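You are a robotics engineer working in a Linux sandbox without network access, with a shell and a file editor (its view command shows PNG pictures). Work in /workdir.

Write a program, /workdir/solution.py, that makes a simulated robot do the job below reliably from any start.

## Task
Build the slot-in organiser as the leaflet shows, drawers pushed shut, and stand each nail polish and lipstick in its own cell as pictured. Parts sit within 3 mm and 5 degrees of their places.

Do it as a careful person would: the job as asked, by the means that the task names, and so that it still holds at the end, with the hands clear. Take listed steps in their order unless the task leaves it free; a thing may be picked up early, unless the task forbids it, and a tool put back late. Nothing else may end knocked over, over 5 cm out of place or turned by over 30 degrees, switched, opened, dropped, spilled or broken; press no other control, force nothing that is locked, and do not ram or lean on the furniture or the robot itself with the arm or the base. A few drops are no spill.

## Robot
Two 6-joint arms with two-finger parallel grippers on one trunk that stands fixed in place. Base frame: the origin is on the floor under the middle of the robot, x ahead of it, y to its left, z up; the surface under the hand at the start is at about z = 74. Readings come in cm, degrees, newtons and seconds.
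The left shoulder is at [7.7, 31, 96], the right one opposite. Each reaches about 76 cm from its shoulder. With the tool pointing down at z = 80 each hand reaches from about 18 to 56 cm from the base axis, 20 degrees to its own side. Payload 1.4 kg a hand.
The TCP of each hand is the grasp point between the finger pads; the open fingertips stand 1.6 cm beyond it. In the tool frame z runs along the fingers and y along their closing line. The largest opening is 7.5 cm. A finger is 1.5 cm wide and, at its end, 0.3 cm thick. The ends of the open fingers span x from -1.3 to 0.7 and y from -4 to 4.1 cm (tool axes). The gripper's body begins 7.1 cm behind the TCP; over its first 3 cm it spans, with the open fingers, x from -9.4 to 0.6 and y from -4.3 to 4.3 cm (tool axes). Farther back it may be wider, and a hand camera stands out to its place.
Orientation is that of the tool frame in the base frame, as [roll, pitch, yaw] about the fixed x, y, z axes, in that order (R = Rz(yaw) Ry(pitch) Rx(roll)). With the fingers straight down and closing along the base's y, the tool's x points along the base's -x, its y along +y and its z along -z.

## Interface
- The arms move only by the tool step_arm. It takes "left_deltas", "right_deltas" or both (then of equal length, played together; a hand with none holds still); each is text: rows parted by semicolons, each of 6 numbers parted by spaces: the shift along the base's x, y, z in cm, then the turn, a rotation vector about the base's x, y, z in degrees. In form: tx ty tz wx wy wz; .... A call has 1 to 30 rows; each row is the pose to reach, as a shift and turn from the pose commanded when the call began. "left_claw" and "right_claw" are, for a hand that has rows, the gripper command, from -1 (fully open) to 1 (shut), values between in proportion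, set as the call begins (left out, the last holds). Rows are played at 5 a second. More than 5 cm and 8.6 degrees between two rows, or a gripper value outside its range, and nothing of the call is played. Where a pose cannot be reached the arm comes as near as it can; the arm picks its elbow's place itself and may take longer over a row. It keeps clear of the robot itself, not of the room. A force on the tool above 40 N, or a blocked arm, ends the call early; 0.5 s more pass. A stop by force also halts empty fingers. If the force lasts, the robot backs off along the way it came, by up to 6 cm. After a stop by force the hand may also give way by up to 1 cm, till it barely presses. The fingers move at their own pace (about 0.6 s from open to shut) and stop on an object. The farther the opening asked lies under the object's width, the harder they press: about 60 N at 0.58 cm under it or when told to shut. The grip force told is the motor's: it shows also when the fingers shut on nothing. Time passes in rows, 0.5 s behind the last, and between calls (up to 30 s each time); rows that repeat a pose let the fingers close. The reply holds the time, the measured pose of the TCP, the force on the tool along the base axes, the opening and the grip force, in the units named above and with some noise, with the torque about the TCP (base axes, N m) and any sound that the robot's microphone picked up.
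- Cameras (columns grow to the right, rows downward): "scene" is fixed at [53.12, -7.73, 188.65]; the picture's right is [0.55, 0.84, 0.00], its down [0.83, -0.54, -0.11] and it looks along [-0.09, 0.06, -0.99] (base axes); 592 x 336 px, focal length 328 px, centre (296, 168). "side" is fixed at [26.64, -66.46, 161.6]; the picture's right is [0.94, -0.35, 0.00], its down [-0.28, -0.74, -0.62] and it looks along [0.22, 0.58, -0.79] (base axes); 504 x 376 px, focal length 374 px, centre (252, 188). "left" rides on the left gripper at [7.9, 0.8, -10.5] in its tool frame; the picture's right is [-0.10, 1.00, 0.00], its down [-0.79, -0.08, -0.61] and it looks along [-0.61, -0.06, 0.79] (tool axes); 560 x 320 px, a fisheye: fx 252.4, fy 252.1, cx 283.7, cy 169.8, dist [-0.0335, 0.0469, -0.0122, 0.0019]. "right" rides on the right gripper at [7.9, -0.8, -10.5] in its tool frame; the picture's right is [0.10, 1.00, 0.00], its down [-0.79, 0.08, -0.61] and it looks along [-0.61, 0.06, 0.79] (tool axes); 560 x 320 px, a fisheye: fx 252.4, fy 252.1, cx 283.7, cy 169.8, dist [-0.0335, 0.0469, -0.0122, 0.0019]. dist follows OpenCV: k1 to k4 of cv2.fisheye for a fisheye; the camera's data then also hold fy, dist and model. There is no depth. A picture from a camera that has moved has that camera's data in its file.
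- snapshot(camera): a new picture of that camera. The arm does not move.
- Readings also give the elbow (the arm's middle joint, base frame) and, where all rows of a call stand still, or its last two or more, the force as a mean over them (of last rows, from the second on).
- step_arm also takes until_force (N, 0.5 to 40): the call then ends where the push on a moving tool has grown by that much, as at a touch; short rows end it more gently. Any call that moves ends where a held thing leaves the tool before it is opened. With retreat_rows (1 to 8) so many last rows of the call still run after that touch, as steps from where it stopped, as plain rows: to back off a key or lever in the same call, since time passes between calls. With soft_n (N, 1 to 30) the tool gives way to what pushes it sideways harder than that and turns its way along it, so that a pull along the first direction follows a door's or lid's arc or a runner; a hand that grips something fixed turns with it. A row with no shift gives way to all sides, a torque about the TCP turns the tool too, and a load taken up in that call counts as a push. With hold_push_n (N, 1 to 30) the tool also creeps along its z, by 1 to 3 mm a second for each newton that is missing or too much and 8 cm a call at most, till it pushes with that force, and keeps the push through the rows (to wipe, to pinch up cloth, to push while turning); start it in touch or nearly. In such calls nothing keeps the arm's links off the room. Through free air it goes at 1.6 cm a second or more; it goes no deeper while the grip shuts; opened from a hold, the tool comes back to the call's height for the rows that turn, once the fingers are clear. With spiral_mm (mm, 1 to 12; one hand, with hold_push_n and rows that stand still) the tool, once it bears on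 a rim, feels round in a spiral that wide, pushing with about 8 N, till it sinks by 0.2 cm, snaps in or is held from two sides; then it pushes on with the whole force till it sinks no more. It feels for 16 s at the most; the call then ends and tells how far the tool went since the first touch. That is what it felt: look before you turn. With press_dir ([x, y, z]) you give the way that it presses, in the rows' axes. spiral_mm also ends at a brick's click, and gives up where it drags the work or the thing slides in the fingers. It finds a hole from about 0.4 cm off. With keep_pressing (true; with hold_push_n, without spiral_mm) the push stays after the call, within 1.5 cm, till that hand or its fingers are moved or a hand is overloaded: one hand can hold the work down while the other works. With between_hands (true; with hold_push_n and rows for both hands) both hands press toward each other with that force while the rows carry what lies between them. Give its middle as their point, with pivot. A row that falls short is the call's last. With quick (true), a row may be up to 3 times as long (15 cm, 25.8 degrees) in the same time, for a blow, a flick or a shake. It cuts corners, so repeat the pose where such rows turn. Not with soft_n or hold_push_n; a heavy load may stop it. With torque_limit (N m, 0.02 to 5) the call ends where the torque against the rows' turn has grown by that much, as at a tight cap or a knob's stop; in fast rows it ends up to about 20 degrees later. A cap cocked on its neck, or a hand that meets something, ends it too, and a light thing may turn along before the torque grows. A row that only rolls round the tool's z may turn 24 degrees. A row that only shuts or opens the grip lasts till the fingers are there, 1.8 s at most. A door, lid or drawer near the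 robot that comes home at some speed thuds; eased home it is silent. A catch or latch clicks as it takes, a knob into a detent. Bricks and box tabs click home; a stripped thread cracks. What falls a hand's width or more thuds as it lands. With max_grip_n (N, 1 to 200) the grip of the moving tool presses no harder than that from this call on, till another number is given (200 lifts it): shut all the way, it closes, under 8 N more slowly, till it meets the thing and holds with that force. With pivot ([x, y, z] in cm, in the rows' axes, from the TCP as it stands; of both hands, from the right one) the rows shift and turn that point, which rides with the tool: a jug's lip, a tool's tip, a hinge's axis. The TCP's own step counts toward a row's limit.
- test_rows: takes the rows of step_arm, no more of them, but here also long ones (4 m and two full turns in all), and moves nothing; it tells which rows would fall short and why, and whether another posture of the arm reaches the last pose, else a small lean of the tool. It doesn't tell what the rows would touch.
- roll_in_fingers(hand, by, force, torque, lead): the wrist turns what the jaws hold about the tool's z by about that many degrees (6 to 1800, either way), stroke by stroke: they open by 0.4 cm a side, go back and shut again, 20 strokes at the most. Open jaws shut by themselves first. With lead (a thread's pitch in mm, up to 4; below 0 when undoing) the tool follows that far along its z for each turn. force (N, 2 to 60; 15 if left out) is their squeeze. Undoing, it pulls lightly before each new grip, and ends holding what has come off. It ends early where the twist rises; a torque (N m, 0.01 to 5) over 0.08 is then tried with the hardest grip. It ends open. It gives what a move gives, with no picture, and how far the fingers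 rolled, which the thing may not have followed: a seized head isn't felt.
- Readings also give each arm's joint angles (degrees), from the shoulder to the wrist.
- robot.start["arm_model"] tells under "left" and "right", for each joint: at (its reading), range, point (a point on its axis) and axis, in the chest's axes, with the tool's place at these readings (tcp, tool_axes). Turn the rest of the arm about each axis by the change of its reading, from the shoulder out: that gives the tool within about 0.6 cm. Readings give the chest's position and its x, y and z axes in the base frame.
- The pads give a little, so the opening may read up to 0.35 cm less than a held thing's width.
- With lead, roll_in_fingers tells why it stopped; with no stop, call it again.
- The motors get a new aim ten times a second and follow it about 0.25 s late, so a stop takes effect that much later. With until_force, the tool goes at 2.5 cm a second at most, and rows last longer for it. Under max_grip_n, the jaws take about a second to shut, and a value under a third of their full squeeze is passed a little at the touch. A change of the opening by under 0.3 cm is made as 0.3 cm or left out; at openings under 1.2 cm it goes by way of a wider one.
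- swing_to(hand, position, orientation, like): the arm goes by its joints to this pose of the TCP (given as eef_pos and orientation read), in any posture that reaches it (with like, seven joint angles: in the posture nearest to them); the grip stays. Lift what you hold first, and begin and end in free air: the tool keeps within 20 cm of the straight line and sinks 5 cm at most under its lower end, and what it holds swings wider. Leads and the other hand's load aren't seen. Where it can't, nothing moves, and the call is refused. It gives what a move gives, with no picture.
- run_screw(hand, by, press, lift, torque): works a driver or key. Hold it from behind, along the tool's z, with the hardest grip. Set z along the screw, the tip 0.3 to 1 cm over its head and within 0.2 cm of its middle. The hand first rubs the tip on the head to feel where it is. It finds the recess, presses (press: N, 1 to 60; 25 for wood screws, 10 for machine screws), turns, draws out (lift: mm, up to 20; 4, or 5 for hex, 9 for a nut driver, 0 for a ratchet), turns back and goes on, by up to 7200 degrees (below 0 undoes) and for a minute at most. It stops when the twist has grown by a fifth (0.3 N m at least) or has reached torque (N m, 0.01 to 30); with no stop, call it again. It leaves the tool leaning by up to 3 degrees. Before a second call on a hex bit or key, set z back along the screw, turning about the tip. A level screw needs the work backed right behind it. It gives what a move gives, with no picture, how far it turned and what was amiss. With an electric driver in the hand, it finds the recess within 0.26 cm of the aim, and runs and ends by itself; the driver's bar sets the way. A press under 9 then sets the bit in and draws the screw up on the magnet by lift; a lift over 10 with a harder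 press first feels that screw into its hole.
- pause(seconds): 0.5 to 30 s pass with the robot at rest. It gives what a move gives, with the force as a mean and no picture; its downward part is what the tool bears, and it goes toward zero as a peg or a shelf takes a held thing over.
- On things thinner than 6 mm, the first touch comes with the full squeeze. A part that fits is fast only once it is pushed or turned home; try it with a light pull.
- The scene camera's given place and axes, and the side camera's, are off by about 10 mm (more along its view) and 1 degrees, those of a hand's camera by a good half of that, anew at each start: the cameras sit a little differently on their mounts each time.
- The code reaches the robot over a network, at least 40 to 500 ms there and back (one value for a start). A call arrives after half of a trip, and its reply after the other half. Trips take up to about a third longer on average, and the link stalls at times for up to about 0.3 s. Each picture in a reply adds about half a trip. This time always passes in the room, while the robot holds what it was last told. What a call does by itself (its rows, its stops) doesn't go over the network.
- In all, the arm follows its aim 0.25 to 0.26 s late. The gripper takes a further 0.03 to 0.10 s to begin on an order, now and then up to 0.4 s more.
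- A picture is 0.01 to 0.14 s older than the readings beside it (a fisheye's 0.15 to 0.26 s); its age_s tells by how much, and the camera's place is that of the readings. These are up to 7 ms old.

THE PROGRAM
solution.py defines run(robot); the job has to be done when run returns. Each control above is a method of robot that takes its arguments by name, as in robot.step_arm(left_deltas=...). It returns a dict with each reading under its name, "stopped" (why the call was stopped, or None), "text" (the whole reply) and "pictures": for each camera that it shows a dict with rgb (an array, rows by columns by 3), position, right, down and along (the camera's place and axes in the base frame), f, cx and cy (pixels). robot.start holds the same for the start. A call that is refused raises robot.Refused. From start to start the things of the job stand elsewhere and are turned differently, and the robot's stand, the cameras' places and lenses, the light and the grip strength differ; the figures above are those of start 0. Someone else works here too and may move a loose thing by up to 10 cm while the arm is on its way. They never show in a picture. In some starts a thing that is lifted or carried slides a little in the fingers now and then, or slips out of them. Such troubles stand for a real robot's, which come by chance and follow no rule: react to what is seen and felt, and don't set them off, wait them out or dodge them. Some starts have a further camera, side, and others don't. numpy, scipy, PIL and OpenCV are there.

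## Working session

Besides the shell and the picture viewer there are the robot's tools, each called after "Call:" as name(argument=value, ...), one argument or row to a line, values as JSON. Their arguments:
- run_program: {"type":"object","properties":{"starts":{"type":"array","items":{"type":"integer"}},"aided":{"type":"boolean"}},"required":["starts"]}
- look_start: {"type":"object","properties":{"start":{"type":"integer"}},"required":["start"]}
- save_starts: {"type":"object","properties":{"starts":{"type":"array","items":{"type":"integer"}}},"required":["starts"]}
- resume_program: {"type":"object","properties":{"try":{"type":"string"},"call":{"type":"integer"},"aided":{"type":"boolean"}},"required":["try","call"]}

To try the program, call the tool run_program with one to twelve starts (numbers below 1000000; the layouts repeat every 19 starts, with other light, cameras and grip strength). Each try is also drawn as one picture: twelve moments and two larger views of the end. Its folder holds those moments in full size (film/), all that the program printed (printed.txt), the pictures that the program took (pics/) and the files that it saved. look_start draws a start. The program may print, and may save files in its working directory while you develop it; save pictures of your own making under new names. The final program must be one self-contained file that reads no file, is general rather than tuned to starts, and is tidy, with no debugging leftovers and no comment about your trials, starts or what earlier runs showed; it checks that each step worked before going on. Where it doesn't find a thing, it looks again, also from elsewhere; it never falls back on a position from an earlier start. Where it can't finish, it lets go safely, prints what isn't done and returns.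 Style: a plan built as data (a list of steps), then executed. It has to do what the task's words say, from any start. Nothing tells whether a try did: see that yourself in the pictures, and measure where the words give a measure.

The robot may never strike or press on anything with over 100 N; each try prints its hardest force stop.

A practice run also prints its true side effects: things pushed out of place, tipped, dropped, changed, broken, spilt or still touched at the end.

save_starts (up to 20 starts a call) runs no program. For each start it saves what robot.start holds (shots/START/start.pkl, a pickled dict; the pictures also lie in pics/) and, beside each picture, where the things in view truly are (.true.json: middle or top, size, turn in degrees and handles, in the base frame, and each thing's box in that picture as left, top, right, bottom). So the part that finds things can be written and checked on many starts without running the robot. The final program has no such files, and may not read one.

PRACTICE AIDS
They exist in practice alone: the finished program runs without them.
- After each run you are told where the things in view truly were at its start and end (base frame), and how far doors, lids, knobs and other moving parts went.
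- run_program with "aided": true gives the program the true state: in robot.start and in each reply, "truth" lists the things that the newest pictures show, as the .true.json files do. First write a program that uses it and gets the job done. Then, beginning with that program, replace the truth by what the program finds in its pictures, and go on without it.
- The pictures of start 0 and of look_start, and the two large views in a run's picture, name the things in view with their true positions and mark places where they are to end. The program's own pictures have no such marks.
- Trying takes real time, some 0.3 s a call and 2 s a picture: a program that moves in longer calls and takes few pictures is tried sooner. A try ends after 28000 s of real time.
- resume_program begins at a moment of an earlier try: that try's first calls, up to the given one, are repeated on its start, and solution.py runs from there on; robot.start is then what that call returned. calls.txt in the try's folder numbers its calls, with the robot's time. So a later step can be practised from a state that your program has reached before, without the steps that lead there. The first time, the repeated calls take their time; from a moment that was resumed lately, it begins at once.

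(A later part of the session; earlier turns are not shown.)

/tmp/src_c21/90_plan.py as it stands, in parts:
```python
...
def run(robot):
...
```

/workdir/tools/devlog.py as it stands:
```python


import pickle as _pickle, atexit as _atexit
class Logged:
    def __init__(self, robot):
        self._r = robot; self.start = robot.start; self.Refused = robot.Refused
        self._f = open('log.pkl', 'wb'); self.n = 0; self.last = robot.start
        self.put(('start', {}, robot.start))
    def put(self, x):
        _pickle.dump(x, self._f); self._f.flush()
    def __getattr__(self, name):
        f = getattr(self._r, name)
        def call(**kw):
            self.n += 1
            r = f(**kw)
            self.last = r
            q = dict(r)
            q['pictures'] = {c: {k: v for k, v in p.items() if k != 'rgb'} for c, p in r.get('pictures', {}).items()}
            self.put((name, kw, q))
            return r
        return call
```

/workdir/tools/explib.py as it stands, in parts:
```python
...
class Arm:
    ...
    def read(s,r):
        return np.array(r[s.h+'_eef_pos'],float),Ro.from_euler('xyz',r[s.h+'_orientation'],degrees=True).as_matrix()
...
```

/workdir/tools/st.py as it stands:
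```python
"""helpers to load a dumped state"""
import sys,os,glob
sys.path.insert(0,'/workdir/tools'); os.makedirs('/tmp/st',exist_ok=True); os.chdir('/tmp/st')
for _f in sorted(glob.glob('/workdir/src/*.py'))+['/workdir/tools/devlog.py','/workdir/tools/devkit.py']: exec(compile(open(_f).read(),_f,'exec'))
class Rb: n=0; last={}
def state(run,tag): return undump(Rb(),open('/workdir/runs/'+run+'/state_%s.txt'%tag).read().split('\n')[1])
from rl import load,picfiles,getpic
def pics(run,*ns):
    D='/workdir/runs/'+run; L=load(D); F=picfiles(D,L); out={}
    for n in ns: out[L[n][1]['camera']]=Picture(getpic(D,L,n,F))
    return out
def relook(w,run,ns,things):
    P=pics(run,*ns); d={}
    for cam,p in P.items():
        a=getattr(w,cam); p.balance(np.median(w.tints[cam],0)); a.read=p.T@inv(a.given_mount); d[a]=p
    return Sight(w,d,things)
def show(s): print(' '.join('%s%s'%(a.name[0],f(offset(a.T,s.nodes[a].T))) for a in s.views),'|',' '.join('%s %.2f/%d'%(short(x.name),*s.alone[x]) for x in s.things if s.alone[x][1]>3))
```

Call:
run_program(
  starts=[123,124,137,138,139,140,141,142,143,163,167,169],
)

```text
start 123: the program ran to its end; ended at 1719 s after 714 calls; force stops 0; side effects: none; picture: runs/058_start123/film.png
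truly, at the start (base frame, cm): organiser base middle [54.6, -2.6, 75.0], turned -101.0 degrees; back panel middle [63.7, 31.5, 77.5], turned -90.0 degrees; side panel middle [59.3, 37.8, 77.5], turned -90.0 degrees; side panel middle [59.3, 25.2, 77.5], turned -90.0 degrees; small drawer middle [37.9, -1.5, 76.2], turned -121.0 degrees; small drawer middle [48.9, -39.3, 76.7], turned -89.0 degrees; top deck middle [61.6, -33.1, 76.2], turned -89.0 degrees; long divider middle [54.9, 31.5, 76.0], turned -90.0 degrees; short divider middle [50.7, 37.5, 76.0], turned -90.0 degrees; short divider middle [50.7, 25.5, 76.0], turned -90.0 degrees; short divider middle [46.5, 31.5, 76.0], turned -90.0 degrees; teal nail polish middle [34.9, -31.7, 78.0], turned 80.0 degrees; yellow nail polish middle [47.7, -27.8, 78.5], turned 107.0 degrees; blue nail polish middle [39.7, -38.9, 78.5], turned -77.0 degrees; green nail polish middle [40.2, -30.5, 78.5], turned -89.0 degrees; red lipstick middle [38.4, 31.7, 78.2], turned 92.0 degrees
truly, at the end (base frame, cm): organiser base middle [40.4, 2.7, 75.0], turned -91.0 degrees; back panel middle [44.1, 2.7, 77.8], turned -91.0 degrees; side panel middle [40.6, 11.7, 77.8], turned -1.0 degrees; side panel middle [40.3, -6.1, 77.8], turned -1.0 degrees; small drawer middle [38.7, -1.6, 77.8], turned -91.0 degrees; small drawer middle [38.9, 7.2, 77.8], turned -91.0 degrees; top deck middle [40.4, 2.8, 81.9], turned -91.0 degrees; long divider middle [40.4, 2.8, 82.7], turned 89.0 degrees; short divider middle [40.4, 7.2, 82.7], turned 179.0 degrees; short divider middle [40.3, -1.6, 82.7], turned -1.0 degrees; short divider middle [40.4, 2.8, 82.7], turned 179.0 degrees; teal nail polish middle [42.5, 9.3, 85.2], turned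 79.0 degrees; yellow nail polish middle [42.6, 4.9, 85.2], turned 165.0 degrees; blue nail polish middle [42.4, 0.7, 85.2], turned 42.0 degrees; green nail polish middle [42.3, -3.6, 85.2], turned 30.0 degrees; red lipstick middle [38.4, 9.4, 84.9], turned 46.0 degrees
F 25 c650 stopped in row 7 (left hand): the held thing left the tool; 
done to 99

start 124: the program ran to its end; ended at 1343 s after 721 calls; force stops 0; side effects: none; picture: runs/058_start124/film.png
truly, at the start (base frame, cm): organiser base middle [50.3, -4.4, 75.0], turned -7.0 degrees; back panel middle [68.7, 31.5, 77.5], turned -90.0 degrees; side panel middle [64.3, 37.8, 77.5], turned -90.0 degrees; side panel middle [64.3, 25.2, 77.5], turned -90.0 degrees; small drawer middle [53.7, -28.0, 76.7], turned -92.0 degrees; small drawer middle [53.4, -40.0, 76.7], turned -92.0 degrees; top deck middle [66.4, -34.3, 76.2], turned -92.0 degrees; long divider middle [59.9, 31.5, 76.0], turned -90.0 degrees; short divider middle [55.7, 37.5, 76.0], turned -90.0 degrees; short divider middle [55.7, 25.5, 76.0], turned -90.0 degrees; short divider middle [51.5, 31.5, 76.0], turned -90.0 degrees; teal nail polish middle [44.9, -36.6, 78.5], turned -92.0 degrees; yellow nail polish middle [45.2, -25.0, 78.5], turned -92.0 degrees; blue nail polish middle [44.7, -42.4, 78.5], turned -92.0 degrees; green nail polish middle [45.0, -30.8, 78.5], turned -92.0 degrees; red lipstick middle [44.3, 28.3, 78.2], turned 106.0 degrees
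truly, at the end (base frame, cm): organiser base middle [42.5, 3.8, 75.0], turned -89.0 degrees; back panel middle [46.2, 3.9, 77.8], turned -89.0 degrees; side panel middle [42.4, 12.8, 77.8], turned 1.0 degrees; side panel middle [42.8, -5.0, 77.8], turned 1.0 degrees; small drawer middle [40.9, 8.3, 77.8], turned -89.0 degrees; small drawer middle [41.0, -0.6, 77.8], turned -89.0 degrees; top deck middle [42.5, 3.9, 81.9], turned -89.0 degrees; long divider middle [42.5, 3.9, 82.7], turned -89.0 degrees; short divider middle [42.4, 8.3, 82.7], turned 1.0 degrees; short divider middle [42.6, -0.5, 82.7], turned 1.0 degrees; short divider middle [42.5, 3.9, 82.7], turned -179.0 degrees; teal nail polish middle [44.6, 10.5, 85.2], turned -45.0 degrees; yellow nail polish middle [44.7, 6.1, 85.2], turned 30.0 degrees; blue nail polish middle [44.7, 1.9, 85.2], turned 1.0 degrees; green nail polish middle [44.8, -2.5, 85.2], turned -15.0 degrees; red lipstick middle [40.2, 10.2, 84.9], turned -118.0 degrees
F 21 c536 the green polish does not sit in its place
done to 99

start 137: the program ran to its end; ended at 1529 s after 776 calls; force stops 0; side effects: none; picture: runs/058_start137/film.png
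truly, at the start (base frame, cm): organiser base middle [61.0, -3.2, 75.0], turned -118.0 degrees; back panel middle [68.7, 26.5, 77.5], turned -90.0 degrees; side panel middle [64.3, 32.8, 77.5], turned -90.0 degrees; side panel middle [64.3, 20.2, 77.5], turned -90.0 degrees; small drawer middle [42.3, -15.7, 76.2], turned -175.0 degrees; small drawer middle [54.8, -42.1, 76.7], turned -90.0 degrees; top deck middle [67.6, -36.1, 76.2], turned -90.0 degrees; long divider middle [59.9, 26.5, 76.0], turned -90.0 degrees; short divider middle [55.7, 32.5, 76.0], turned -90.0 degrees; short divider middle [55.7, 20.5, 76.0], turned -90.0 degrees; short divider middle [51.5, 26.5, 76.0], turned -90.0 degrees; teal nail polish middle [59.3, -50.9, 78.0], turned -52.0 degrees; yellow nail polish middle [46.2, -27.4, 78.5], turned -90.0 degrees; blue nail polish middle [39.0, -29.4, 78.0], turned -100.0 degrees; green nail polish middle [52.2, -34.1, 78.5], turned -20.0 degrees; red lipstick middle [48.7, 29.8, 78.2], turned 93.0 degrees
truly, at the end (base frame, cm): organiser base middle [42.2, 0.3, 75.0], turned -91.0 degrees; back panel middle [45.9, 0.2, 77.8], turned -91.0 degrees; side panel middle [42.5, 9.2, 77.8], turned -1.0 degrees; side panel middle [42.2, -8.6, 77.8], turned -1.0 degrees; small drawer middle [40.6, -4.1, 77.8], turned -91.0 degrees; small drawer middle [40.8, 4.7, 77.8], turned -91.0 degrees; top deck middle [42.2, 0.3, 81.9], turned -91.0 degrees; long divider middle [42.2, 0.3, 82.7], turned -91.0 degrees; short divider middle [42.3, 4.7, 82.7], turned 179.0 degrees; short divider middle [42.2, -4.1, 82.7], turned -1.0 degrees; short divider middle [42.3, 0.3, 82.7], turned -1.0 degrees; teal nail polish middle [44.5, 6.7, 85.2], turned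 13.0 degrees; yellow nail polish middle [44.5, 2.5, 85.2], turned -48.0 degrees; blue nail polish middle [44.3, -1.8, 85.2], turned 22.0 degrees; green nail polish middle [44.3, -6.1, 85.2], turned -21.0 degrees; red lipstick middle [40.3, 6.9, 84.9], turned 108.0 degrees
F 18 c429 stopped in row 6 (right hand): the held thing left the tool;
F 25 c733 the orange lipstick did not go home
done to 99

start 138: the program ran to its end; ended at 1525 s after 785 calls; force stops 0; side effects: none; picture: runs/058_start138/film.png
truly, at the start (base frame, cm): organiser base middle [52.6, -8.7, 75.0], turned 80.0 degrees; back panel middle [63.7, 26.5, 77.5], turned -90.0 degrees; side panel middle [59.3, 32.8, 77.5], turned -90.0 degrees; side panel middle [59.3, 20.2, 77.5], turned -90.0 degrees; small drawer middle [49.2, -33.0, 76.7], turned -93.0 degrees; small drawer middle [49.2, -44.5, 76.7], turned 8.0 degrees; top deck middle [61.6, -39.7, 76.2], turned -93.0 degrees; long divider middle [54.9, 26.5, 76.0], turned -90.0 degrees; short divider middle [50.7, 32.5, 76.0], turned -90.0 degrees; short divider middle [50.7, 20.5, 76.0], turned -90.0 degrees; short divider middle [46.5, 26.5, 76.0], turned -90.0 degrees; teal nail polish middle [35.5, -29.2, 78.0], turned 152.0 degrees; yellow nail polish middle [40.7, -29.8, 78.5], turned -93.0 degrees; blue nail polish middle [40.0, -48.8, 78.5], turned -153.0 degrees; green nail polish middle [40.4, -35.6, 78.5], turned -93.0 degrees; red lipstick middle [37.9, 31.9, 78.2], turned -134.0 degrees
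truly, at the end (base frame, cm): organiser base middle [40.3, 0.0, 75.0], turned -89.0 degrees; back panel middle [44.0, 0.1, 77.8], turned -89.0 degrees; side panel middle [40.2, 9.0, 77.8], turned 1.0 degrees; side panel middle [40.6, -8.8, 77.8], turned 1.0 degrees; small drawer middle [38.8, -4.3, 77.8], turned -89.0 degrees; small drawer middle [38.6, 4.4, 77.8], turned -89.0 degrees; top deck middle [40.2, 0.1, 81.9], turned -89.0 degrees; long divider middle [40.2, 0.1, 82.7], turned -89.0 degrees; short divider middle [40.1, 4.5, 82.7], turned -179.0 degrees; short divider middle [40.3, -4.3, 82.7], turned 1.0 degrees; short divider middle [40.2, 0.1, 82.7], turned 1.0 degrees; teal nail polish middle [42.2, 6.8, 85.2], turned -132.0 degrees; yellow nail polish middle [42.1, 2.5, 85.2], turned 57.0 degrees; blue nail polish middle [42.3, -2.0, 85.2], turned -107.0 degrees; green nail polish middle [42.4, -6.2, 85.2], turned 117.0 degrees; red lipstick middle [38.1, 6.7, 84.9], turned 166.0 degrees
F 3 c66 the fingers did not shut on the rack
F 20 c547 the blue polish does not sit in its place
F 24 c718 the purple lipstick does not sit in its place
done to 99

start 139: the program ran to its end; ended at 1742 s after 790 calls; force stops 0; side effects: none; picture: runs/058_start139/film.png
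truly, at the start (base frame, cm): organiser base middle [59.4, -4.1, 75.0], turned 103.0 degrees; back panel middle [68.7, 26.5, 77.5], turned -90.0 degrees; side panel middle [64.3, 32.8, 77.5], turned -90.0 degrees; side panel middle [64.3, 20.2, 77.5], turned -90.0 degrees; small drawer middle [43.4, -11.6, 76.2], turned -46.0 degrees; small drawer middle [50.9, -44.7, 76.7], turned -99.0 degrees; top deck middle [64.5, -40.9, 76.2], turned -99.0 degrees; long divider middle [59.9, 26.5, 76.0], turned -90.0 degrees; short divider middle [55.7, 32.5, 76.0], turned -90.0 degrees; short divider middle [55.7, 20.5, 76.0], turned -90.0 degrees; short divider middle [51.5, 26.5, 76.0], turned -90.0 degrees; teal nail polish middle [47.9, -37.1, 78.5], turned -103.0 degrees; yellow nail polish middle [53.8, -32.7, 78.5], turned -177.0 degrees; blue nail polish middle [42.3, -44.0, 78.5], turned -84.0 degrees; green nail polish middle [42.6, -35.5, 78.5], turned 24.0 degrees; red lipstick middle [52.9, 18.7, 78.2], turned 174.0 degrees
truly, at the end (base frame, cm): organiser base middle [42.0, -2.4, 75.0], turned -91.0 degrees; back panel middle [45.7, -2.4, 77.8], turned -91.0 degrees; side panel middle [42.3, 6.6, 77.8], turned -1.0 degrees; side panel middle [41.9, -11.2, 77.8], turned -1.0 degrees; small drawer middle [40.4, -6.7, 77.8], turned -91.0 degrees; small drawer middle [40.5, 2.1, 77.8], turned -91.0 degrees; top deck middle [42.0, -2.3, 81.9], turned -91.0 degrees; long divider middle [42.0, -2.3, 82.7], turned -91.0 degrees; short divider middle [42.1, 2.1, 82.7], turned 179.0 degrees; short divider middle [41.9, -6.7, 82.7], turned -1.0 degrees; short divider middle [42.0, -2.3, 82.7], turned -1.0 degrees; teal nail polish middle [44.2, 4.1, 85.2],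 turned -45.0 degrees; yellow nail polish middle [44.2, -0.1, 85.2], turned -88.0 degrees; blue nail polish middle [44.1, -4.3, 85.2], turned -55.0 degrees; green nail polish middle [43.8, -8.8, 85.2], turned -127.0 degrees; red lipstick middle [40.1, 4.5, 84.9], turned -142.0 degrees
F 18 c515 the teal polish does not sit in its place
done to 99

start 140: the program ran to its end; ended at 1798 s after 847 calls; force stops 0; side effects: none; picture: runs/058_start140/film.png
truly, at the start (base frame, cm): organiser base middle [51.5, -13.1, 75.0], turned -31.0 degrees; back panel middle [68.6, 15.6, 77.5], turned -91.0 degrees; side panel middle [64.4, 22.0, 77.5], turned -91.0 degrees; side panel middle [64.0, 9.4, 77.5], turned -91.0 degrees; small drawer middle [54.0, -42.5, 76.7], turned -92.0 degrees; small drawer middle [53.6, -54.5, 76.7], turned -92.0 degrees; top deck middle [66.6, -48.9, 76.2], turned -92.0 degrees; long divider middle [59.8, 15.8, 76.0], turned -91.0 degrees; short divider middle [55.7, 21.9, 76.0], turned -91.0 degrees; short divider middle [55.4, 9.9, 76.0], turned -91.0 degrees; short divider middle [51.4, 16.1, 76.0], turned -91.0 degrees; teal nail polish middle [44.8, -53.6, 78.5], turned -95.0 degrees; yellow nail polish middle [42.5, -29.5, 78.0], turned 44.0 degrees; blue nail polish middle [39.9, -45.4, 78.0], turned -90.0 degrees; green nail polish middle [45.3, -45.4, 78.5], turned -92.0 degrees; red lipstick middle [52.4, 25.6, 78.2], turned 171.0 degrees
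truly, at the end (base frame, cm): organiser base middle [47.2, -12.4, 75.0], turned -136.0 degrees; back panel middle [49.8, -15.0, 77.8], turned -136.0 degrees; side panel middle [53.6, -6.2, 77.8], turned -46.0 degrees; side panel middle [40.9, -18.7, 77.8], turned -46.0 degrees; small drawer middle [49.3, -8.2, 77.8], turned -135.0 degrees; small drawer middle [43.0, -14.3, 77.8], turned -136.0 degrees; top deck middle [47.2, -12.4, 81.9], turned -135.0 degrees; long divider middle [47.2, -12.4, 82.7], turned -135.0 degrees; short divider middle [50.3, -9.3, 82.7], turned -45.0 degrees; short divider middle [44.0, -15.5, 82.7], turned 135.0 degrees; short divider middle [47.2, -12.4, 82.7], turned 135.0 degrees; teal nail polish middle [53.4, -9.1, 85.2], turned -65.0 degrees; yellow nail polish middle [50.1, -12.1, 85.2], turned 44.0 degrees; blue nail polish middle [47.0, -15.4, 85.2], turned -46.0 degrees; green nail polish middle [43.9, -18.4, 85.2], turned -32.0 degrees; red lipstick middle [50.5, -6.5, 84.9], turned -68.0 degrees
F 3 c73 the fingers did not shut on the rack
F 3 c107 the fingers did not shut on the rack
F 24 c774 the purple lipstick does not sit in its place
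done to 99

start 141: the program ran to its end; ended at 1435 s after 681 calls; force stops 0; side effects: none; picture: runs/058_start141/film.png
truly, at the start (base frame, cm): organiser base middle [43.1, -15.1, 75.0], turned 147.0 degrees; back panel middle [59.8, 20.1, 77.5], turned -92.0 degrees; side panel middle [55.6, 26.6, 77.5], turned -92.0 degrees; side panel middle [55.2, 14.0, 77.5], turned -92.0 degrees; small drawer middle [42.7, -35.5, 76.7], turned -90.0 degrees; small drawer middle [42.7, -47.5, 76.7], turned -90.0 degrees; top deck middle [55.5, -41.5, 76.2], turned -90.0 degrees; long divider middle [51.0, 20.4, 76.0], turned -92.0 degrees; short divider middle [47.0, 26.5, 76.0], turned -92.0 degrees; short divider middle [46.6, 14.5, 76.0], turned -92.0 degrees; short divider middle [42.6, 20.7, 76.0], turned -92.0 degrees; teal nail polish middle [33.4, -56.4, 78.0], turned 123.0 degrees; yellow nail polish middle [32.6, -30.8, 78.5], turned -78.0 degrees; blue nail polish middle [34.1, -50.2, 78.5], turned -90.0 degrees; green nail polish middle [28.6, -36.7, 78.0], turned -161.0 degrees; red lipstick middle [36.5, 23.8, 78.2], turned -92.0 degrees
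truly, at the end (base frame, cm): organiser base middle [39.7, -6.0, 75.0], turned -107.0 degrees; back panel middle [43.2, -7.0, 77.8], turned -107.0 degrees; side panel middle [42.4, 2.5, 77.8], turned -17.0 degrees; side panel middle [37.1, -14.5, 77.8], turned -17.0 degrees; small drawer middle [39.5, -1.3, 77.8], turned -107.0 degrees; small drawer middle [36.9, -9.7, 77.8], turned -108.0 degrees; top deck middle [39.7, -5.9, 81.9], turned -107.0 degrees; long divider middle [39.7, -5.9, 82.7], turned 73.0 degrees; short divider middle [41.0, -1.7, 82.7], turned 163.0 degrees; short divider middle [38.4, -10.1, 82.7], turned -17.0 degrees; short divider middle [39.6, -5.9, 82.7], turned -17.0 degrees; teal nail polish middle [43.6, -0.3, 85.2], turned -104.0 degrees; yellow nail polish middle [42.2, -4.4, 85.2], turned -62.0 degrees; blue nail polish middle [40.9, -8.6, 85.2], turned 43.0 degrees; green nail polish middle [39.7, -12.6, 85.2], turned -162.0 degrees; red lipstick middle [39.7, 0.9, 84.9], turned -154.0 degrees
F 2 c18 the base is not where it was
F 7 c166 the deck did not go home
done to 99

start 142: the program ran to its end; ended at 1772 s after 771 calls; force stops 0; side effects: none; picture: runs/058_start142/film.png
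truly, at the start (base frame, cm): organiser base middle [54.6, -2.6, 75.0], turned -101.0 degrees; back panel middle [63.7, 31.5, 77.5], turned -90.0 degrees; side panel middle [59.3, 37.8, 77.5], turned -90.0 degrees; side panel middle [59.3, 25.2, 77.5], turned -90.0 degrees; small drawer middle [37.9, -1.5, 76.2], turned -121.0 degrees; small drawer middle [48.9, -39.3, 76.7], turned -89.0 degrees; top deck middle [61.6, -33.1, 76.2], turned -89.0 degrees; long divider middle [54.9, 31.5, 76.0], turned -90.0 degrees; short divider middle [50.7, 37.5, 76.0], turned -90.0 degrees; short divider middle [50.7, 25.5, 76.0], turned -90.0 degrees; short divider middle [46.5, 31.5, 76.0], turned -90.0 degrees; teal nail polish middle [34.9, -31.7, 78.0], turned 80.0 degrees; yellow nail polish middle [47.7, -27.8, 78.5], turned 107.0 degrees; blue nail polish middle [39.7, -38.9, 78.5], turned -77.0 degrees; green nail polish middle [40.2, -30.5, 78.5], turned -89.0 degrees; red lipstick middle [38.4, 31.7, 78.2], turned 92.0 degrees
truly, at the end (base frame, cm): organiser base middle [40.8, 2.8, 75.0], turned -91.0 degrees; back panel middle [44.5, 2.8, 77.8], turned -91.0 degrees; side panel middle [41.1, 11.7, 77.8], turned -1.0 degrees; side panel middle [40.7, -6.0, 77.8], turned -1.0 degrees; small drawer middle [39.3, 7.3, 77.8], turned -91.0 degrees; small drawer middle [39.1, -1.5, 77.8], turned -91.0 degrees; top deck middle [40.8, 2.9, 81.9], turned -91.0 degrees; long divider middle [40.8, 2.9, 82.7], turned 89.0 degrees; short divider middle [40.9, 7.3, 82.7], turned 179.0 degrees; short divider middle [40.7, -1.5, 82.7], turned -1.0 degrees; short divider middle [40.8, 2.9, 82.7], turned 179.0 degrees; teal nail polish middle [43.0, 9.5, 85.2], turned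 78.0 degrees; yellow nail polish middle [42.9, 5.1, 85.2], turned 166.0 degrees; blue nail polish middle [42.8, 0.6, 85.2], turned 42.0 degrees; green nail polish middle [42.8, -3.6, 85.2], turned 29.0 degrees; red lipstick middle [39.0, 9.3, 84.9], turned 121.0 degrees
F 22 c627 the red lipstick does not sit in its place
done to 99

start 143: the program ran to its end; ended at 1561 s after 732 calls; force stops 0; side effects: none; picture: runs/058_start143/film.png
truly, at the start (base frame, cm): organiser base middle [50.3, -4.4, 75.0], turned -7.0 degrees; back panel middle [68.7, 31.5, 77.5], turned -90.0 degrees; side panel middle [64.3, 37.8, 77.5], turned -90.0 degrees; side panel middle [64.3, 25.2, 77.5], turned -90.0 degrees; small drawer middle [53.7, -28.0, 76.7], turned -92.0 degrees; small drawer middle [53.4, -40.0, 76.7], turned -92.0 degrees; top deck middle [66.4, -34.3, 76.2], turned -92.0 degrees; long divider middle [59.9, 31.5, 76.0], turned -90.0 degrees; short divider middle [55.7, 37.5, 76.0], turned -90.0 degrees; short divider middle [55.7, 25.5, 76.0], turned -90.0 degrees; short divider middle [51.5, 31.5, 76.0], turned -90.0 degrees; teal nail polish middle [44.9, -36.6, 78.5], turned -92.0 degrees; yellow nail polish middle [45.2, -25.0, 78.5], turned -92.0 degrees; blue nail polish middle [44.7, -42.4, 78.5], turned -92.0 degrees; green nail polish middle [45.0, -30.8, 78.5], turned -92.0 degrees; red lipstick middle [44.3, 28.3, 78.2], turned 106.0 degrees
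truly, at the end (base frame, cm): organiser base middle [42.0, 3.0, 75.0], turned -90.0 degrees; back panel middle [45.7, 3.1, 77.8], turned 90.0 degrees; side panel middle [42.1, -5.9, 77.8], turned 0.0 degrees; small drawer middle [40.4, 7.4, 77.8], turned -90.0 degrees; small drawer middle [40.5, -1.4, 77.8], turned -90.0 degrees; top deck middle [42.0, 3.1, 81.9], turned -89.0 degrees; long divider middle [42.0, 3.1, 82.7], turned -89.0 degrees; short divider middle [41.9, 7.5, 82.7], turned 1.0 degrees; short divider middle [42.0, -1.3, 82.7], turned 1.0 degrees; short divider middle [42.0, 3.1, 82.7], turned -179.0 degrees; teal nail polish middle [44.0, 9.7, 85.2], turned -46.0 degrees; yellow nail polish middle [44.0, 5.5, 85.2], turned 30.0 degrees; blue nail polish middle [44.1, 1.0, 85.2], turned -16.0 degrees; green nail polish middle [44.1, -3.4, 85.2], turned -15.0 degrees; red lipstick middle [40.0, 9.6, 84.9], turned -118.0 degrees; pink lipstick middle [39.9, 5.0, 84.9], turned 93.0 degrees
F 22 c583 the red lipstick does not sit in its place
done to 99

start 163: the program ran to its end; ended at 1520 s after 747 calls; force stops 0; side effects: none; picture: runs/058_start163/film.png
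truly, at the start (base frame, cm): organiser base middle [51.5, -19.9, 75.0], turned -94.0 degrees; back panel middle [58.7, 11.5, 77.5], turned -90.0 degrees; side panel middle [54.3, 17.8, 77.5], turned -90.0 degrees; side panel middle [54.3, 5.2, 77.5], turned -90.0 degrees; small drawer middle [33.1, -23.2, 76.2], turned 30.0 degrees; small drawer middle [42.4, -55.1, 76.7], turned 87.0 degrees; top deck middle [56.1, -51.2, 76.2], turned -101.0 degrees; long divider middle [49.9, 11.5, 76.0], turned -90.0 degrees; short divider middle [45.7, 17.5, 76.0], turned -90.0 degrees; short divider middle [45.7, 5.5, 76.0], turned -90.0 degrees; short divider middle [41.5, 11.5, 76.0], turned -90.0 degrees; teal nail polish middle [41.8, -65.7, 78.0], turned 57.0 degrees; yellow nail polish middle [36.8, -38.6, 78.5], turned -101.0 degrees; blue nail polish middle [41.0, -46.5, 78.5], turned 64.0 degrees; green nail polish middle [34.9, -46.4, 78.5], turned 66.0 degrees; red lipstick middle [35.4, 22.9, 78.2], turned -91.0 degrees
truly, at the end (base frame, cm): organiser base middle [40.0, -16.7, 75.0], turned -138.0 degrees; back panel middle [42.5, -19.5, 77.8], turned -138.0 degrees; side panel middle [46.7, -10.9, 77.8], turned -48.0 degrees; side panel middle [33.5, -22.8, 77.8], turned -48.0 degrees; small drawer middle [35.7, -18.5, 77.8], turned -138.0 degrees; small drawer middle [42.3, -12.6, 77.8], turned -138.0 degrees; top deck middle [40.0, -16.8, 81.9], turned -138.0 degrees; long divider middle [40.0, -16.8, 82.7], turned -138.0 degrees; short divider middle [43.3, -13.9, 82.7], turned 132.0 degrees; short divider middle [36.8, -19.8, 82.7], turned 132.0 degrees; short divider middle [40.0, -16.8, 82.7], turned 132.0 degrees; teal nail polish middle [46.3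, -14.0, 85.2], turned 114.0 degrees; yellow nail polish middle [43.2, -16.8, 85.2], turned -104.0 degrees; blue nail polish middle [39.6, -19.6, 85.2], turned 31.0 degrees; green nail polish middle [36.5, -22.6, 85.2], turned -56.0 degrees; red lipstick middle [43.7, -11.1, 84.9], turned -62.0 degrees
F 18 c479 the teal polish does not sit in its place
done to 99

start 167: the program ran to its end; ended at 1517 s after 749 calls; force stops 0; side effects: none; picture: runs/058_start167/film.png
truly, at the start (base frame, cm): organiser base middle [53.4, -21.4, 75.0], turned -74.0 degrees; back panel middle [58.7, 11.5, 77.5], turned -90.0 degrees; side panel middle [54.3, 17.8, 77.5], turned -90.0 degrees; side panel middle [54.3, 5.2, 77.5], turned -90.0 degrees; small drawer middle [33.3, -27.6, 76.2], turned 57.0 degrees; small drawer middle [43.1, -57.3, 76.7], turned -89.0 degrees; top deck middle [55.8, -51.1, 76.2], turned -89.0 degrees; long divider middle [49.9, 11.5, 76.0], turned -90.0 degrees; short divider middle [45.7, 17.5, 76.0], turned -90.0 degrees; short divider middle [45.7, 5.5, 76.0], turned -90.0 degrees; short divider middle [41.5, 11.5, 76.0], turned -90.0 degrees; teal nail polish middle [39.3, -49.7, 78.5], turned 159.0 degrees; yellow nail polish middle [36.4, -40.6, 78.5], turned -77.0 degrees; blue nail polish middle [41.2, -65.9, 78.0], turned 30.0 degrees; green nail polish middle [34.4, -48.5, 78.5], turned -89.0 degrees; red lipstick middle [40.7, 19.0, 78.2], turned -54.0 degrees
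truly, at the end (base frame, cm): organiser base middle [39.7, -15.8, 75.0], turned -135.0 degrees; back panel middle [42.3, -18.4, 77.8], turned -135.0 degrees; side panel middle [46.1, -9.6, 77.8], turned -45.0 degrees; side panel middle [33.5, -22.2, 77.8], turned -45.0 degrees; small drawer middle [35.5, -17.8, 77.8], turned -135.0 degrees; small drawer middle [41.8, -11.6, 77.8], turned -135.0 degrees; top deck middle [39.7, -15.8, 81.9], turned -135.0 degrees; long divider middle [39.7, -15.8, 82.7], turned -135.0 degrees; short divider middle [42.8, -12.7, 82.7], turned 135.0 degrees; short divider middle [36.6, -19.0, 82.7], turned 135.0 degrees; short divider middle [39.7, -15.8, 82.7], turned 135.0 degrees; teal nail polish middle [45.6, -12.6, 85.2], turned -170.0 degrees; yellow nail polish middle [42.8, -15.6, 85.2], turned -77.0 degrees; blue nail polish middle [39.7, -18.7, 85.2], turned -104.0 degrees; green nail polish middle [36.5, -22.0, 85.2], turned 1.0 degrees; red lipstick middle [43.0, -9.8, 84.9], turned -141.0 degrees
done to 99

start 169: the program ran to its end; ended at 1504 s after 734 calls; force stops 0; side effects: none; picture: runs/058_start169/film.png
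truly, at the start (base frame, cm): organiser base middle [54.4, -6.6, 75.0], turned -157.0 degrees; back panel middle [63.7, 31.5, 77.5], turned -90.0 degrees; side panel middle [59.3, 37.8, 77.5], turned -90.0 degrees; side panel middle [59.3, 25.2, 77.5], turned -90.0 degrees; small drawer middle [49.8, -26.5, 76.7], turned -86.0 degrees; small drawer middle [50.6, -38.5, 76.7], turned -86.0 degrees; top deck middle [63.0, -31.7, 76.2], turned -86.0 degrees; long divider middle [54.9, 31.5, 76.0], turned -90.0 degrees; short divider middle [50.7, 37.5, 76.0], turned -90.0 degrees; short divider middle [50.7, 25.5, 76.0], turned -90.0 degrees; short divider middle [46.5, 31.5, 76.0], turned -90.0 degrees; teal nail polish middle [34.0, -45.5, 78.0], turned 155.0 degrees; yellow nail polish middle [37.5, -7.2, 78.0], turned -50.0 degrees; blue nail polish middle [42.1, -41.7, 78.5], turned -86.0 degrees; green nail polish middle [41.4, -30.2, 78.5], turned -86.0 degrees; red lipstick middle [45.2, 42.9, 78.2], turned 21.0 degrees
truly, at the end (base frame, cm): organiser base middle [40.3, 4.3, 75.0], turned -89.0 degrees; back panel middle [44.0, 4.4, 77.8], turned -89.0 degrees; side panel middle [40.3, 13.2, 77.8], turned 1.0 degrees; side panel middle [40.5, -4.6, 77.8], turned 1.0 degrees; small drawer middle [38.8, -0.1, 77.8], turned -89.0 degrees; small drawer middle [38.7, 8.7, 77.8], turned -89.0 degrees; top deck middle [40.3, 4.4, 81.9], turned -89.0 degrees; long divider middle [40.3, 4.4, 82.7], turned 91.0 degrees; short divider middle [40.2, 8.8, 82.7], turned -179.0 degrees; short divider middle [40.4, 0.0, 82.7], turned 1.0 degrees; short divider middle [40.3, 4.4, 82.7], turned -179.0 degrees; teal nail polish middle [42.1, 11.1, 85.2], turned -85.0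 degrees; yellow nail polish middle [42.4, 6.6, 85.2], turned 99.0 degrees; blue nail polish middle [42.4, 2.3, 85.2], turned 18.0 degrees; green nail polish middle [42.4, -2.0, 85.2], turned 108.0 degrees; red lipstick middle [38.3, 10.9, 84.9], turned 8.0 degrees
F 2 c35 the base is not where it was
done to 99
```

```bash
cd /workdir && cat tools/final.py | head -40; ls runs/058_start123 | head -20; ls runs/058_start123/film; ls runs/058_start123/pics | tail -5
```

```text
"""final.py run... : true offsets of the parts from their places, from the last truths of an aided run"""
import sys
runs=sys.argv[1:]
exec(open('/workdir/tools/st.py').read())
for run in runs:
    L=load('/workdir/runs/'+run); tag=sorted(int(os.path.basename(p)[6:-4]) for p in glob.glob('/workdir/runs/%s/state_[0-9]*.txt'%run))[-1]
    w=state(run,str(tag)); last={}
    for x in L:
        if len(x)>2 and isinstance(x[2],dict):
            for t in truth_list(x[2]):
                if 'centre' in t: last[t['name']]=t
    d=last['top deck']; D=flat(*d['centre'][:2],0,d['yaw'])
    if abs(wrap(d['yaw']-yaw_of(w['deck'].T)))>90: D=D@turn(z=180)
    out=[]
    for n in POLISHES+LIPSTICKS:
        t=last.get(n.replace(' polish',' nail polish'))
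        if not t: out.append('%s (%+.0f,%+.0f)'%(n[:3],*10*(w[n].at[:3,3]-PLACES[n][1][:3,3])[:2])); continue
        e=(apply(inv(D),t['centre'])-PLACES[n][1][:3,3])[:2]
        m=(w[n].at[:3,3]-PLACES[n][1][:3,3])[:2] if w[n].on else [9,9]
        out.append('%s %+.0f,%+.0f(%+.0f,%+.0f)'%(n[:3],*10*e,*10*np.array(m)))
    print(run,tag,' '.join(out))
L0007.jpg
L0009.jpg
L0011.jpg
L0013.jpg
L0015.jpg
L0018.jpg
L0021.jpg
L0027.jpg
L0033.jpg
L0035.jpg
L0038.jpg
L0045.jpg
L0047.jpg
L0050.jpg
L0055.jpg
L0061.jpg
L0064.jpg
L0067.jpg
L0073.jpg
L0079.jpg
00_0s.png
01_37s.png
02_108s.png
03_165s.png
04_277s.png
05_392s.png
06_610s.png
07_842s.png
08_1040s.png
09_1220s.png
10_1511s.png
11_1719s.png
768_right.png
771_left.json
771_left.png
772_right.json
772_right.png
```

```bash
cd /workdir && cat > tools/ends.py <<'EOF'
"""ends.py out run... : crop of the organiser in the last film picture and the last hand pictures"""
import sys,glob,re,json
from PIL import Image, ImageDraw
out=sys.argv[1]; runs=sys.argv[2:]
tiles=[]
for r in runs:
    im=Image.open('/workdir/runs/%s/film.png'%r).convert('RGB')
    last=Image.open(sorted(glob.glob('/workdir/runs/%s/film/*.png'%r))[-1]).convert('RGB')
    print(r,im.size,last.size)
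EOF
python3 tools/ends.py x 058_start123; ls runs/058_start123/pics | tail -12; tail -12 runs/058_start123/dev.txt | cut -c1-250; cat runs/058_start123/pics/772_right.json
```

```text
058_start123 (1280, 1000) (640, 400)
761_left.json
761_left.png
762_right.json
762_right.png
767_left.json
767_left.png
768_right.json
768_right.png
771_left.json
771_left.png
772_right.json
772_right.png
    c706 t1701 l n3 at[38.0 -4.1 88.0] off[-0.01 -0.01 0.03 0.1 -0.3 -0.1] F[2 -1 0] w2.10/52
  L708 0.3s l[0.05 0.01 0.05 -0.0 0.2 -0.1] r[0.01 0.02 -0.02 0.1 -0.0 0.0] | oralip 0.92/45 dec 0.78/286 middiv 0.93/64 londiv 0.78/54 blupol 0.88/75 yelpol 0.97/55 purlip 0.50/86 bas 0.67/65  grip[0.05 -0.07 0.00 -0.4 -0.5 -0.0]
   misfit 0.22 [-0.01 -0.06 -0.10 -0.2 -0.3 0.1]
    c709 t1704 l n2 at[38.0 -4.1 88.0] off[-0.08 0.05 0.04 0.2 -0.1 0.3] F[0 2 -1] w3.40/0
    c710 t1707 l n10 at[37.8 -3.6 91.9] off[-0.08 0.01 -0.06 0.3 0.1 0.1] F[-0 1 0] w3.40/0
  L712 0.3s l[-0.10 -0.06 -0.00 -0.1 -0.1 0.1] r[-0.04 0.04 0.02 -0.0 -0.0 -0.0] | oralip 0.97/78 dec 0.80/268 middiv 0.96/58 londiv 0.89/57 blupol 0.86/63 yelpol 0.99/35 purlip 0.58/78 bas 0.61/55
   misfit 0.17 [-0.03 0.02 -0.01 -0.1 0.0 0.1]
== 26 call 712 cpu 132
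## 26 stand_back 0
    c713 t1715 l n27 at[20.9 42.7 103.0] off[-0.06 0.14 -0.06 0.2 0.1 0.3] F[-0 -0 1] w3.40/0
    c714 t1719 r n16 at[21.0 -42.4 103.0] off[0.09 0.15 -0.05 0.2 0.1 0.1] F[1 -0 -1] w7.39/0
== 27 call 714 cpu 132
{"position": [17.99, -24.19, 106.48], "right": [-0.6249, 0.7327, 0.2695], "down": [0.3201, -0.0743, 0.9445], "along": [0.712, 0.6764, -0.1881], "f": 252.4, "cx": 283.7, "cy": 169.8, "fy": 252.1, "dist": [-0.0335, 0.0469, -0.0122, 0.0019], "model": "fisheye", "age_s": 0.207}
```

```bash
cd /workdir && cat > tools/ends.py <<'EOF'
"""ends.py out run... : the organiser, cut from the last film picture"""
import sys,glob,re,json
import numpy as np
from PIL import Image, ImageDraw
out=sys.argv[1]; runs=sys.argv[2:]
tiles=[]
for r in runs:
    last=Image.open(sorted(glob.glob('/workdir/runs/%s/film/*.png'%r))[-1]).convert('RGB')
    a=np.asarray(last).astype(float)
    import cv2
    h=cv2.cvtColor(np.asarray(last),cv2.COLOR_RGB2HSV).astype(int)
    m=((h[...,1]>130)&(h[...,2]>60)&(h[...,0]>70)&(h[...,0]<150)).astype(np.float32)
    s=cv2.GaussianBlur(m,(0,0),14); y,x=np.unravel_index(np.argmax(s),s.shape)
    t=last.crop((x-52,y-56,x+60,y+44)).resize((392,350),Image.LANCZOS)
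    ImageDraw.Draw(t).text((4,4),r,fill=(255,255,0)); tiles.append(t)
cols=4; rows=(len(tiles)+cols-1)//cols
M=Image.new('RGB',(392*cols,350*rows))
for i,t in enumerate(tiles): M.paste(t,(392*(i%cols),350*(i//cols)))
M.save(out)
EOF
python3 tools/ends.py v/ends058.png $(cd runs; ls -d 058_*)
```

```text
(no output)
```

View /workdir/v/ends058.png

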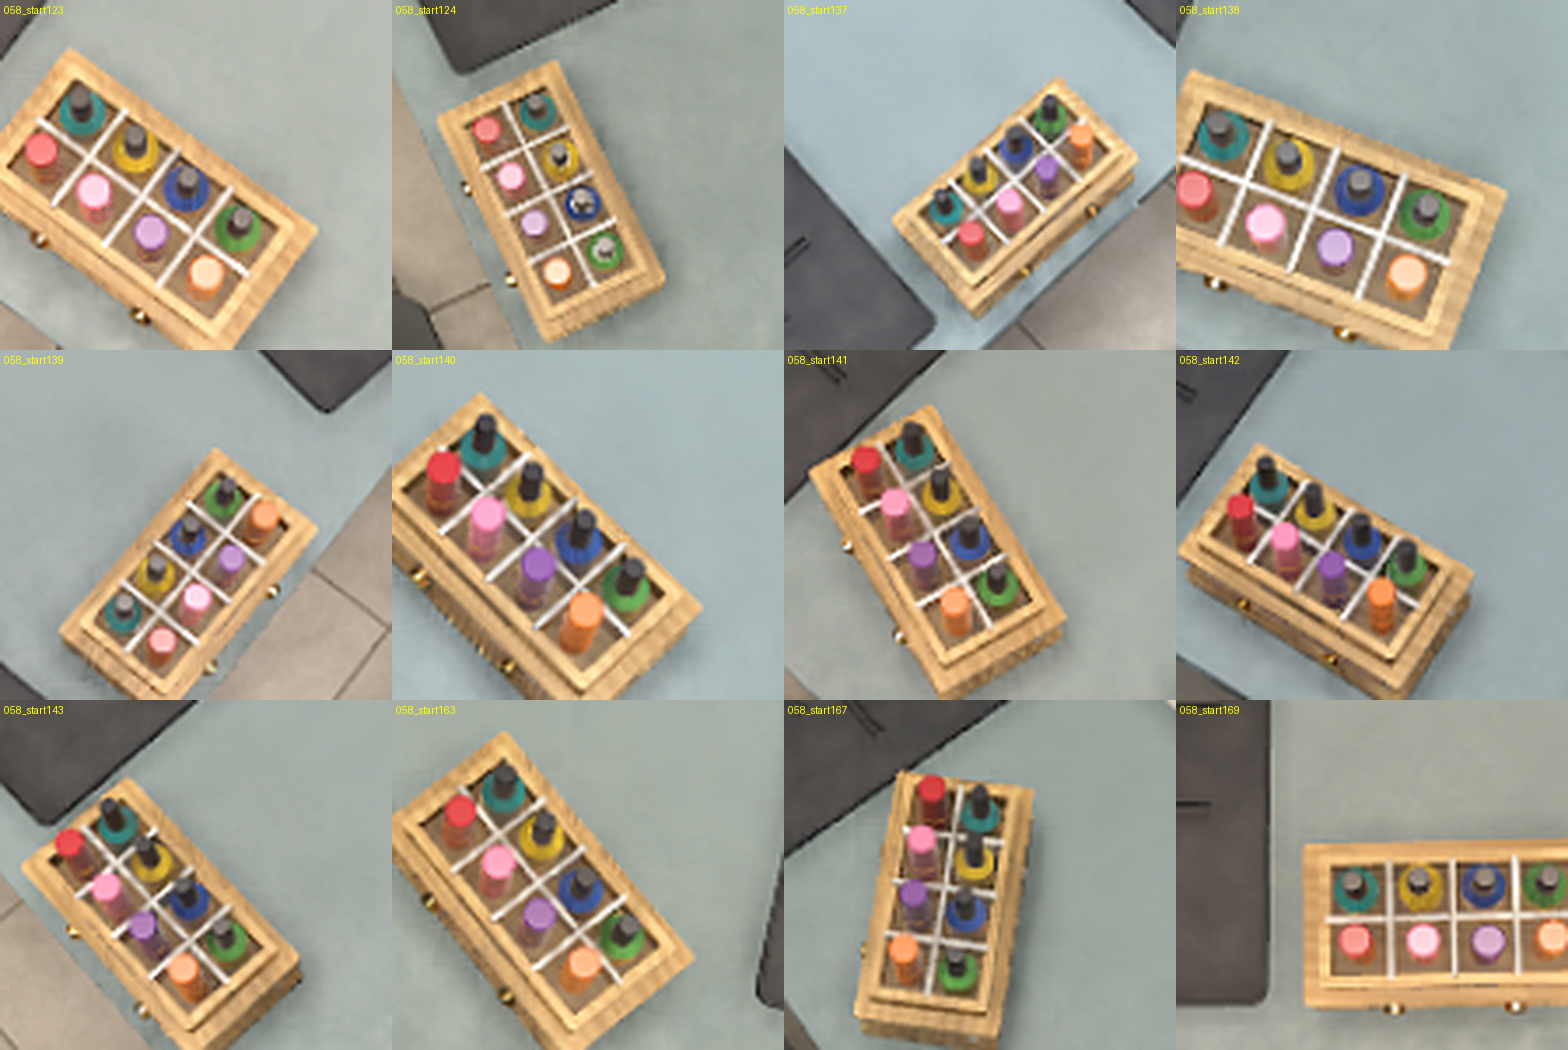

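```bash
cd /workdir && cp -r src /tmp/src_c22 && cat tools/build.py && python3 tools/build.py && wc solution.py && awk 'length>130{c++} END{print c+0," lines over 130"}' solution.py && awk 'length>120{c++} END{print c+0," lines over 120"}' solution.py; python3 -m pyflakes solution.py 2>&1 | head; python3 - <<'EOF'
import ast,re,collections
s=open('/workdir/solution.py').read(); t=ast.parse(s)
names=[]
for n in t.body:
    if isinstance(n,(ast.FunctionDef,ast.ClassDef)):
        names.append(n.name)
        if isinstance(n,ast.ClassDef):
            names+= [m.name for m in n.body if isinstance(m,ast.FunctionDef) and not m.name.startswith('__')]
    elif isinstance(n,ast.Assign):
        for tg in n.targets:
            names+=[x.id for x in ast.walk(tg) if isinstance(x,ast.Name)]
    elif isinstance(n,(ast.Import,ast.ImportFrom)):
        names+=[a.asname or a.name for a in n.names]
use=collections.Counter(x.id for x in ast.walk(t) if isinstance(x,ast.Name) and isinstance(x.ctx,ast.Load))
use.update(x.attr for x in ast.walk(t) if isinstance(x,ast.Attribute))
print('unused',[n for n in names if not use[n]])
print('dups',[n for n,c in collections.Counter(n.name for n in t.body if isinstance(n,(ast.FunctionDef,ast.ClassDef))).items() if c>1])
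# unused locals / args
for fn in ast.walk(t):
    if isinstance(fn,ast.FunctionDef):
        st={x.id for x in ast.walk(fn) if isinstance(x,ast.Name) and isinstance(x.ctx,ast.Store)}|{a.arg for a in fn.args.args}
        ld={x.id for x in ast.walk(fn) if isinstance(x,ast.Name) and isinstance(x.ctx,ast.Load)}
        u=[x for x in st-ld if x not in('_','self')]
        if u: print(fn.name,u)
attrs={x.attr for x in ast.walk(t) if isinstance(x,ast.Attribute) and isinstance(x.ctx,ast.Store)}
la={x.attr for x in ast.walk(t) if isinstance(x,ast.Attribute) and isinstance(x.ctx,ast.Load)}
print('attrs never read',attrs-la)
EOF
grep -n -i "trial\|start [0-9]\|layout\|debug\|TODO\|XXX\|truth\|open(\|dev(" solution.py
```

```text
"""build.py [experiment.py]: joins src/*.py (and a dev script) into solution.py"""
import sys,glob
s=''.join(open(f).read() for f in sorted(glob.glob('/workdir/src/*.py')))
if len(sys.argv)>1:
    s+='\n\n'+open('/workdir/tools/devlog.py').read()+open('/workdir/tools/devkit.py').read()
    for f in sys.argv[1:]: s+='\n'+open(f).read()
compile(s,'solution.py','exec')
open('/workdir/solution.py','w').write(s); print(len(s.split('\n')),'lines')
3423 lines
  3422  22716 178220 solution.py
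1  lines over 130
47  lines over 120
python3.13: No module named pyflakes
unused []
dups []
deck_strokes ['face']
long_divider_strokes ['face']
drawer_strokes ['face']
bottle_strokes ['face', 'end']
outline ['eye']
attrs never read {'force', 'squeeze'}
```

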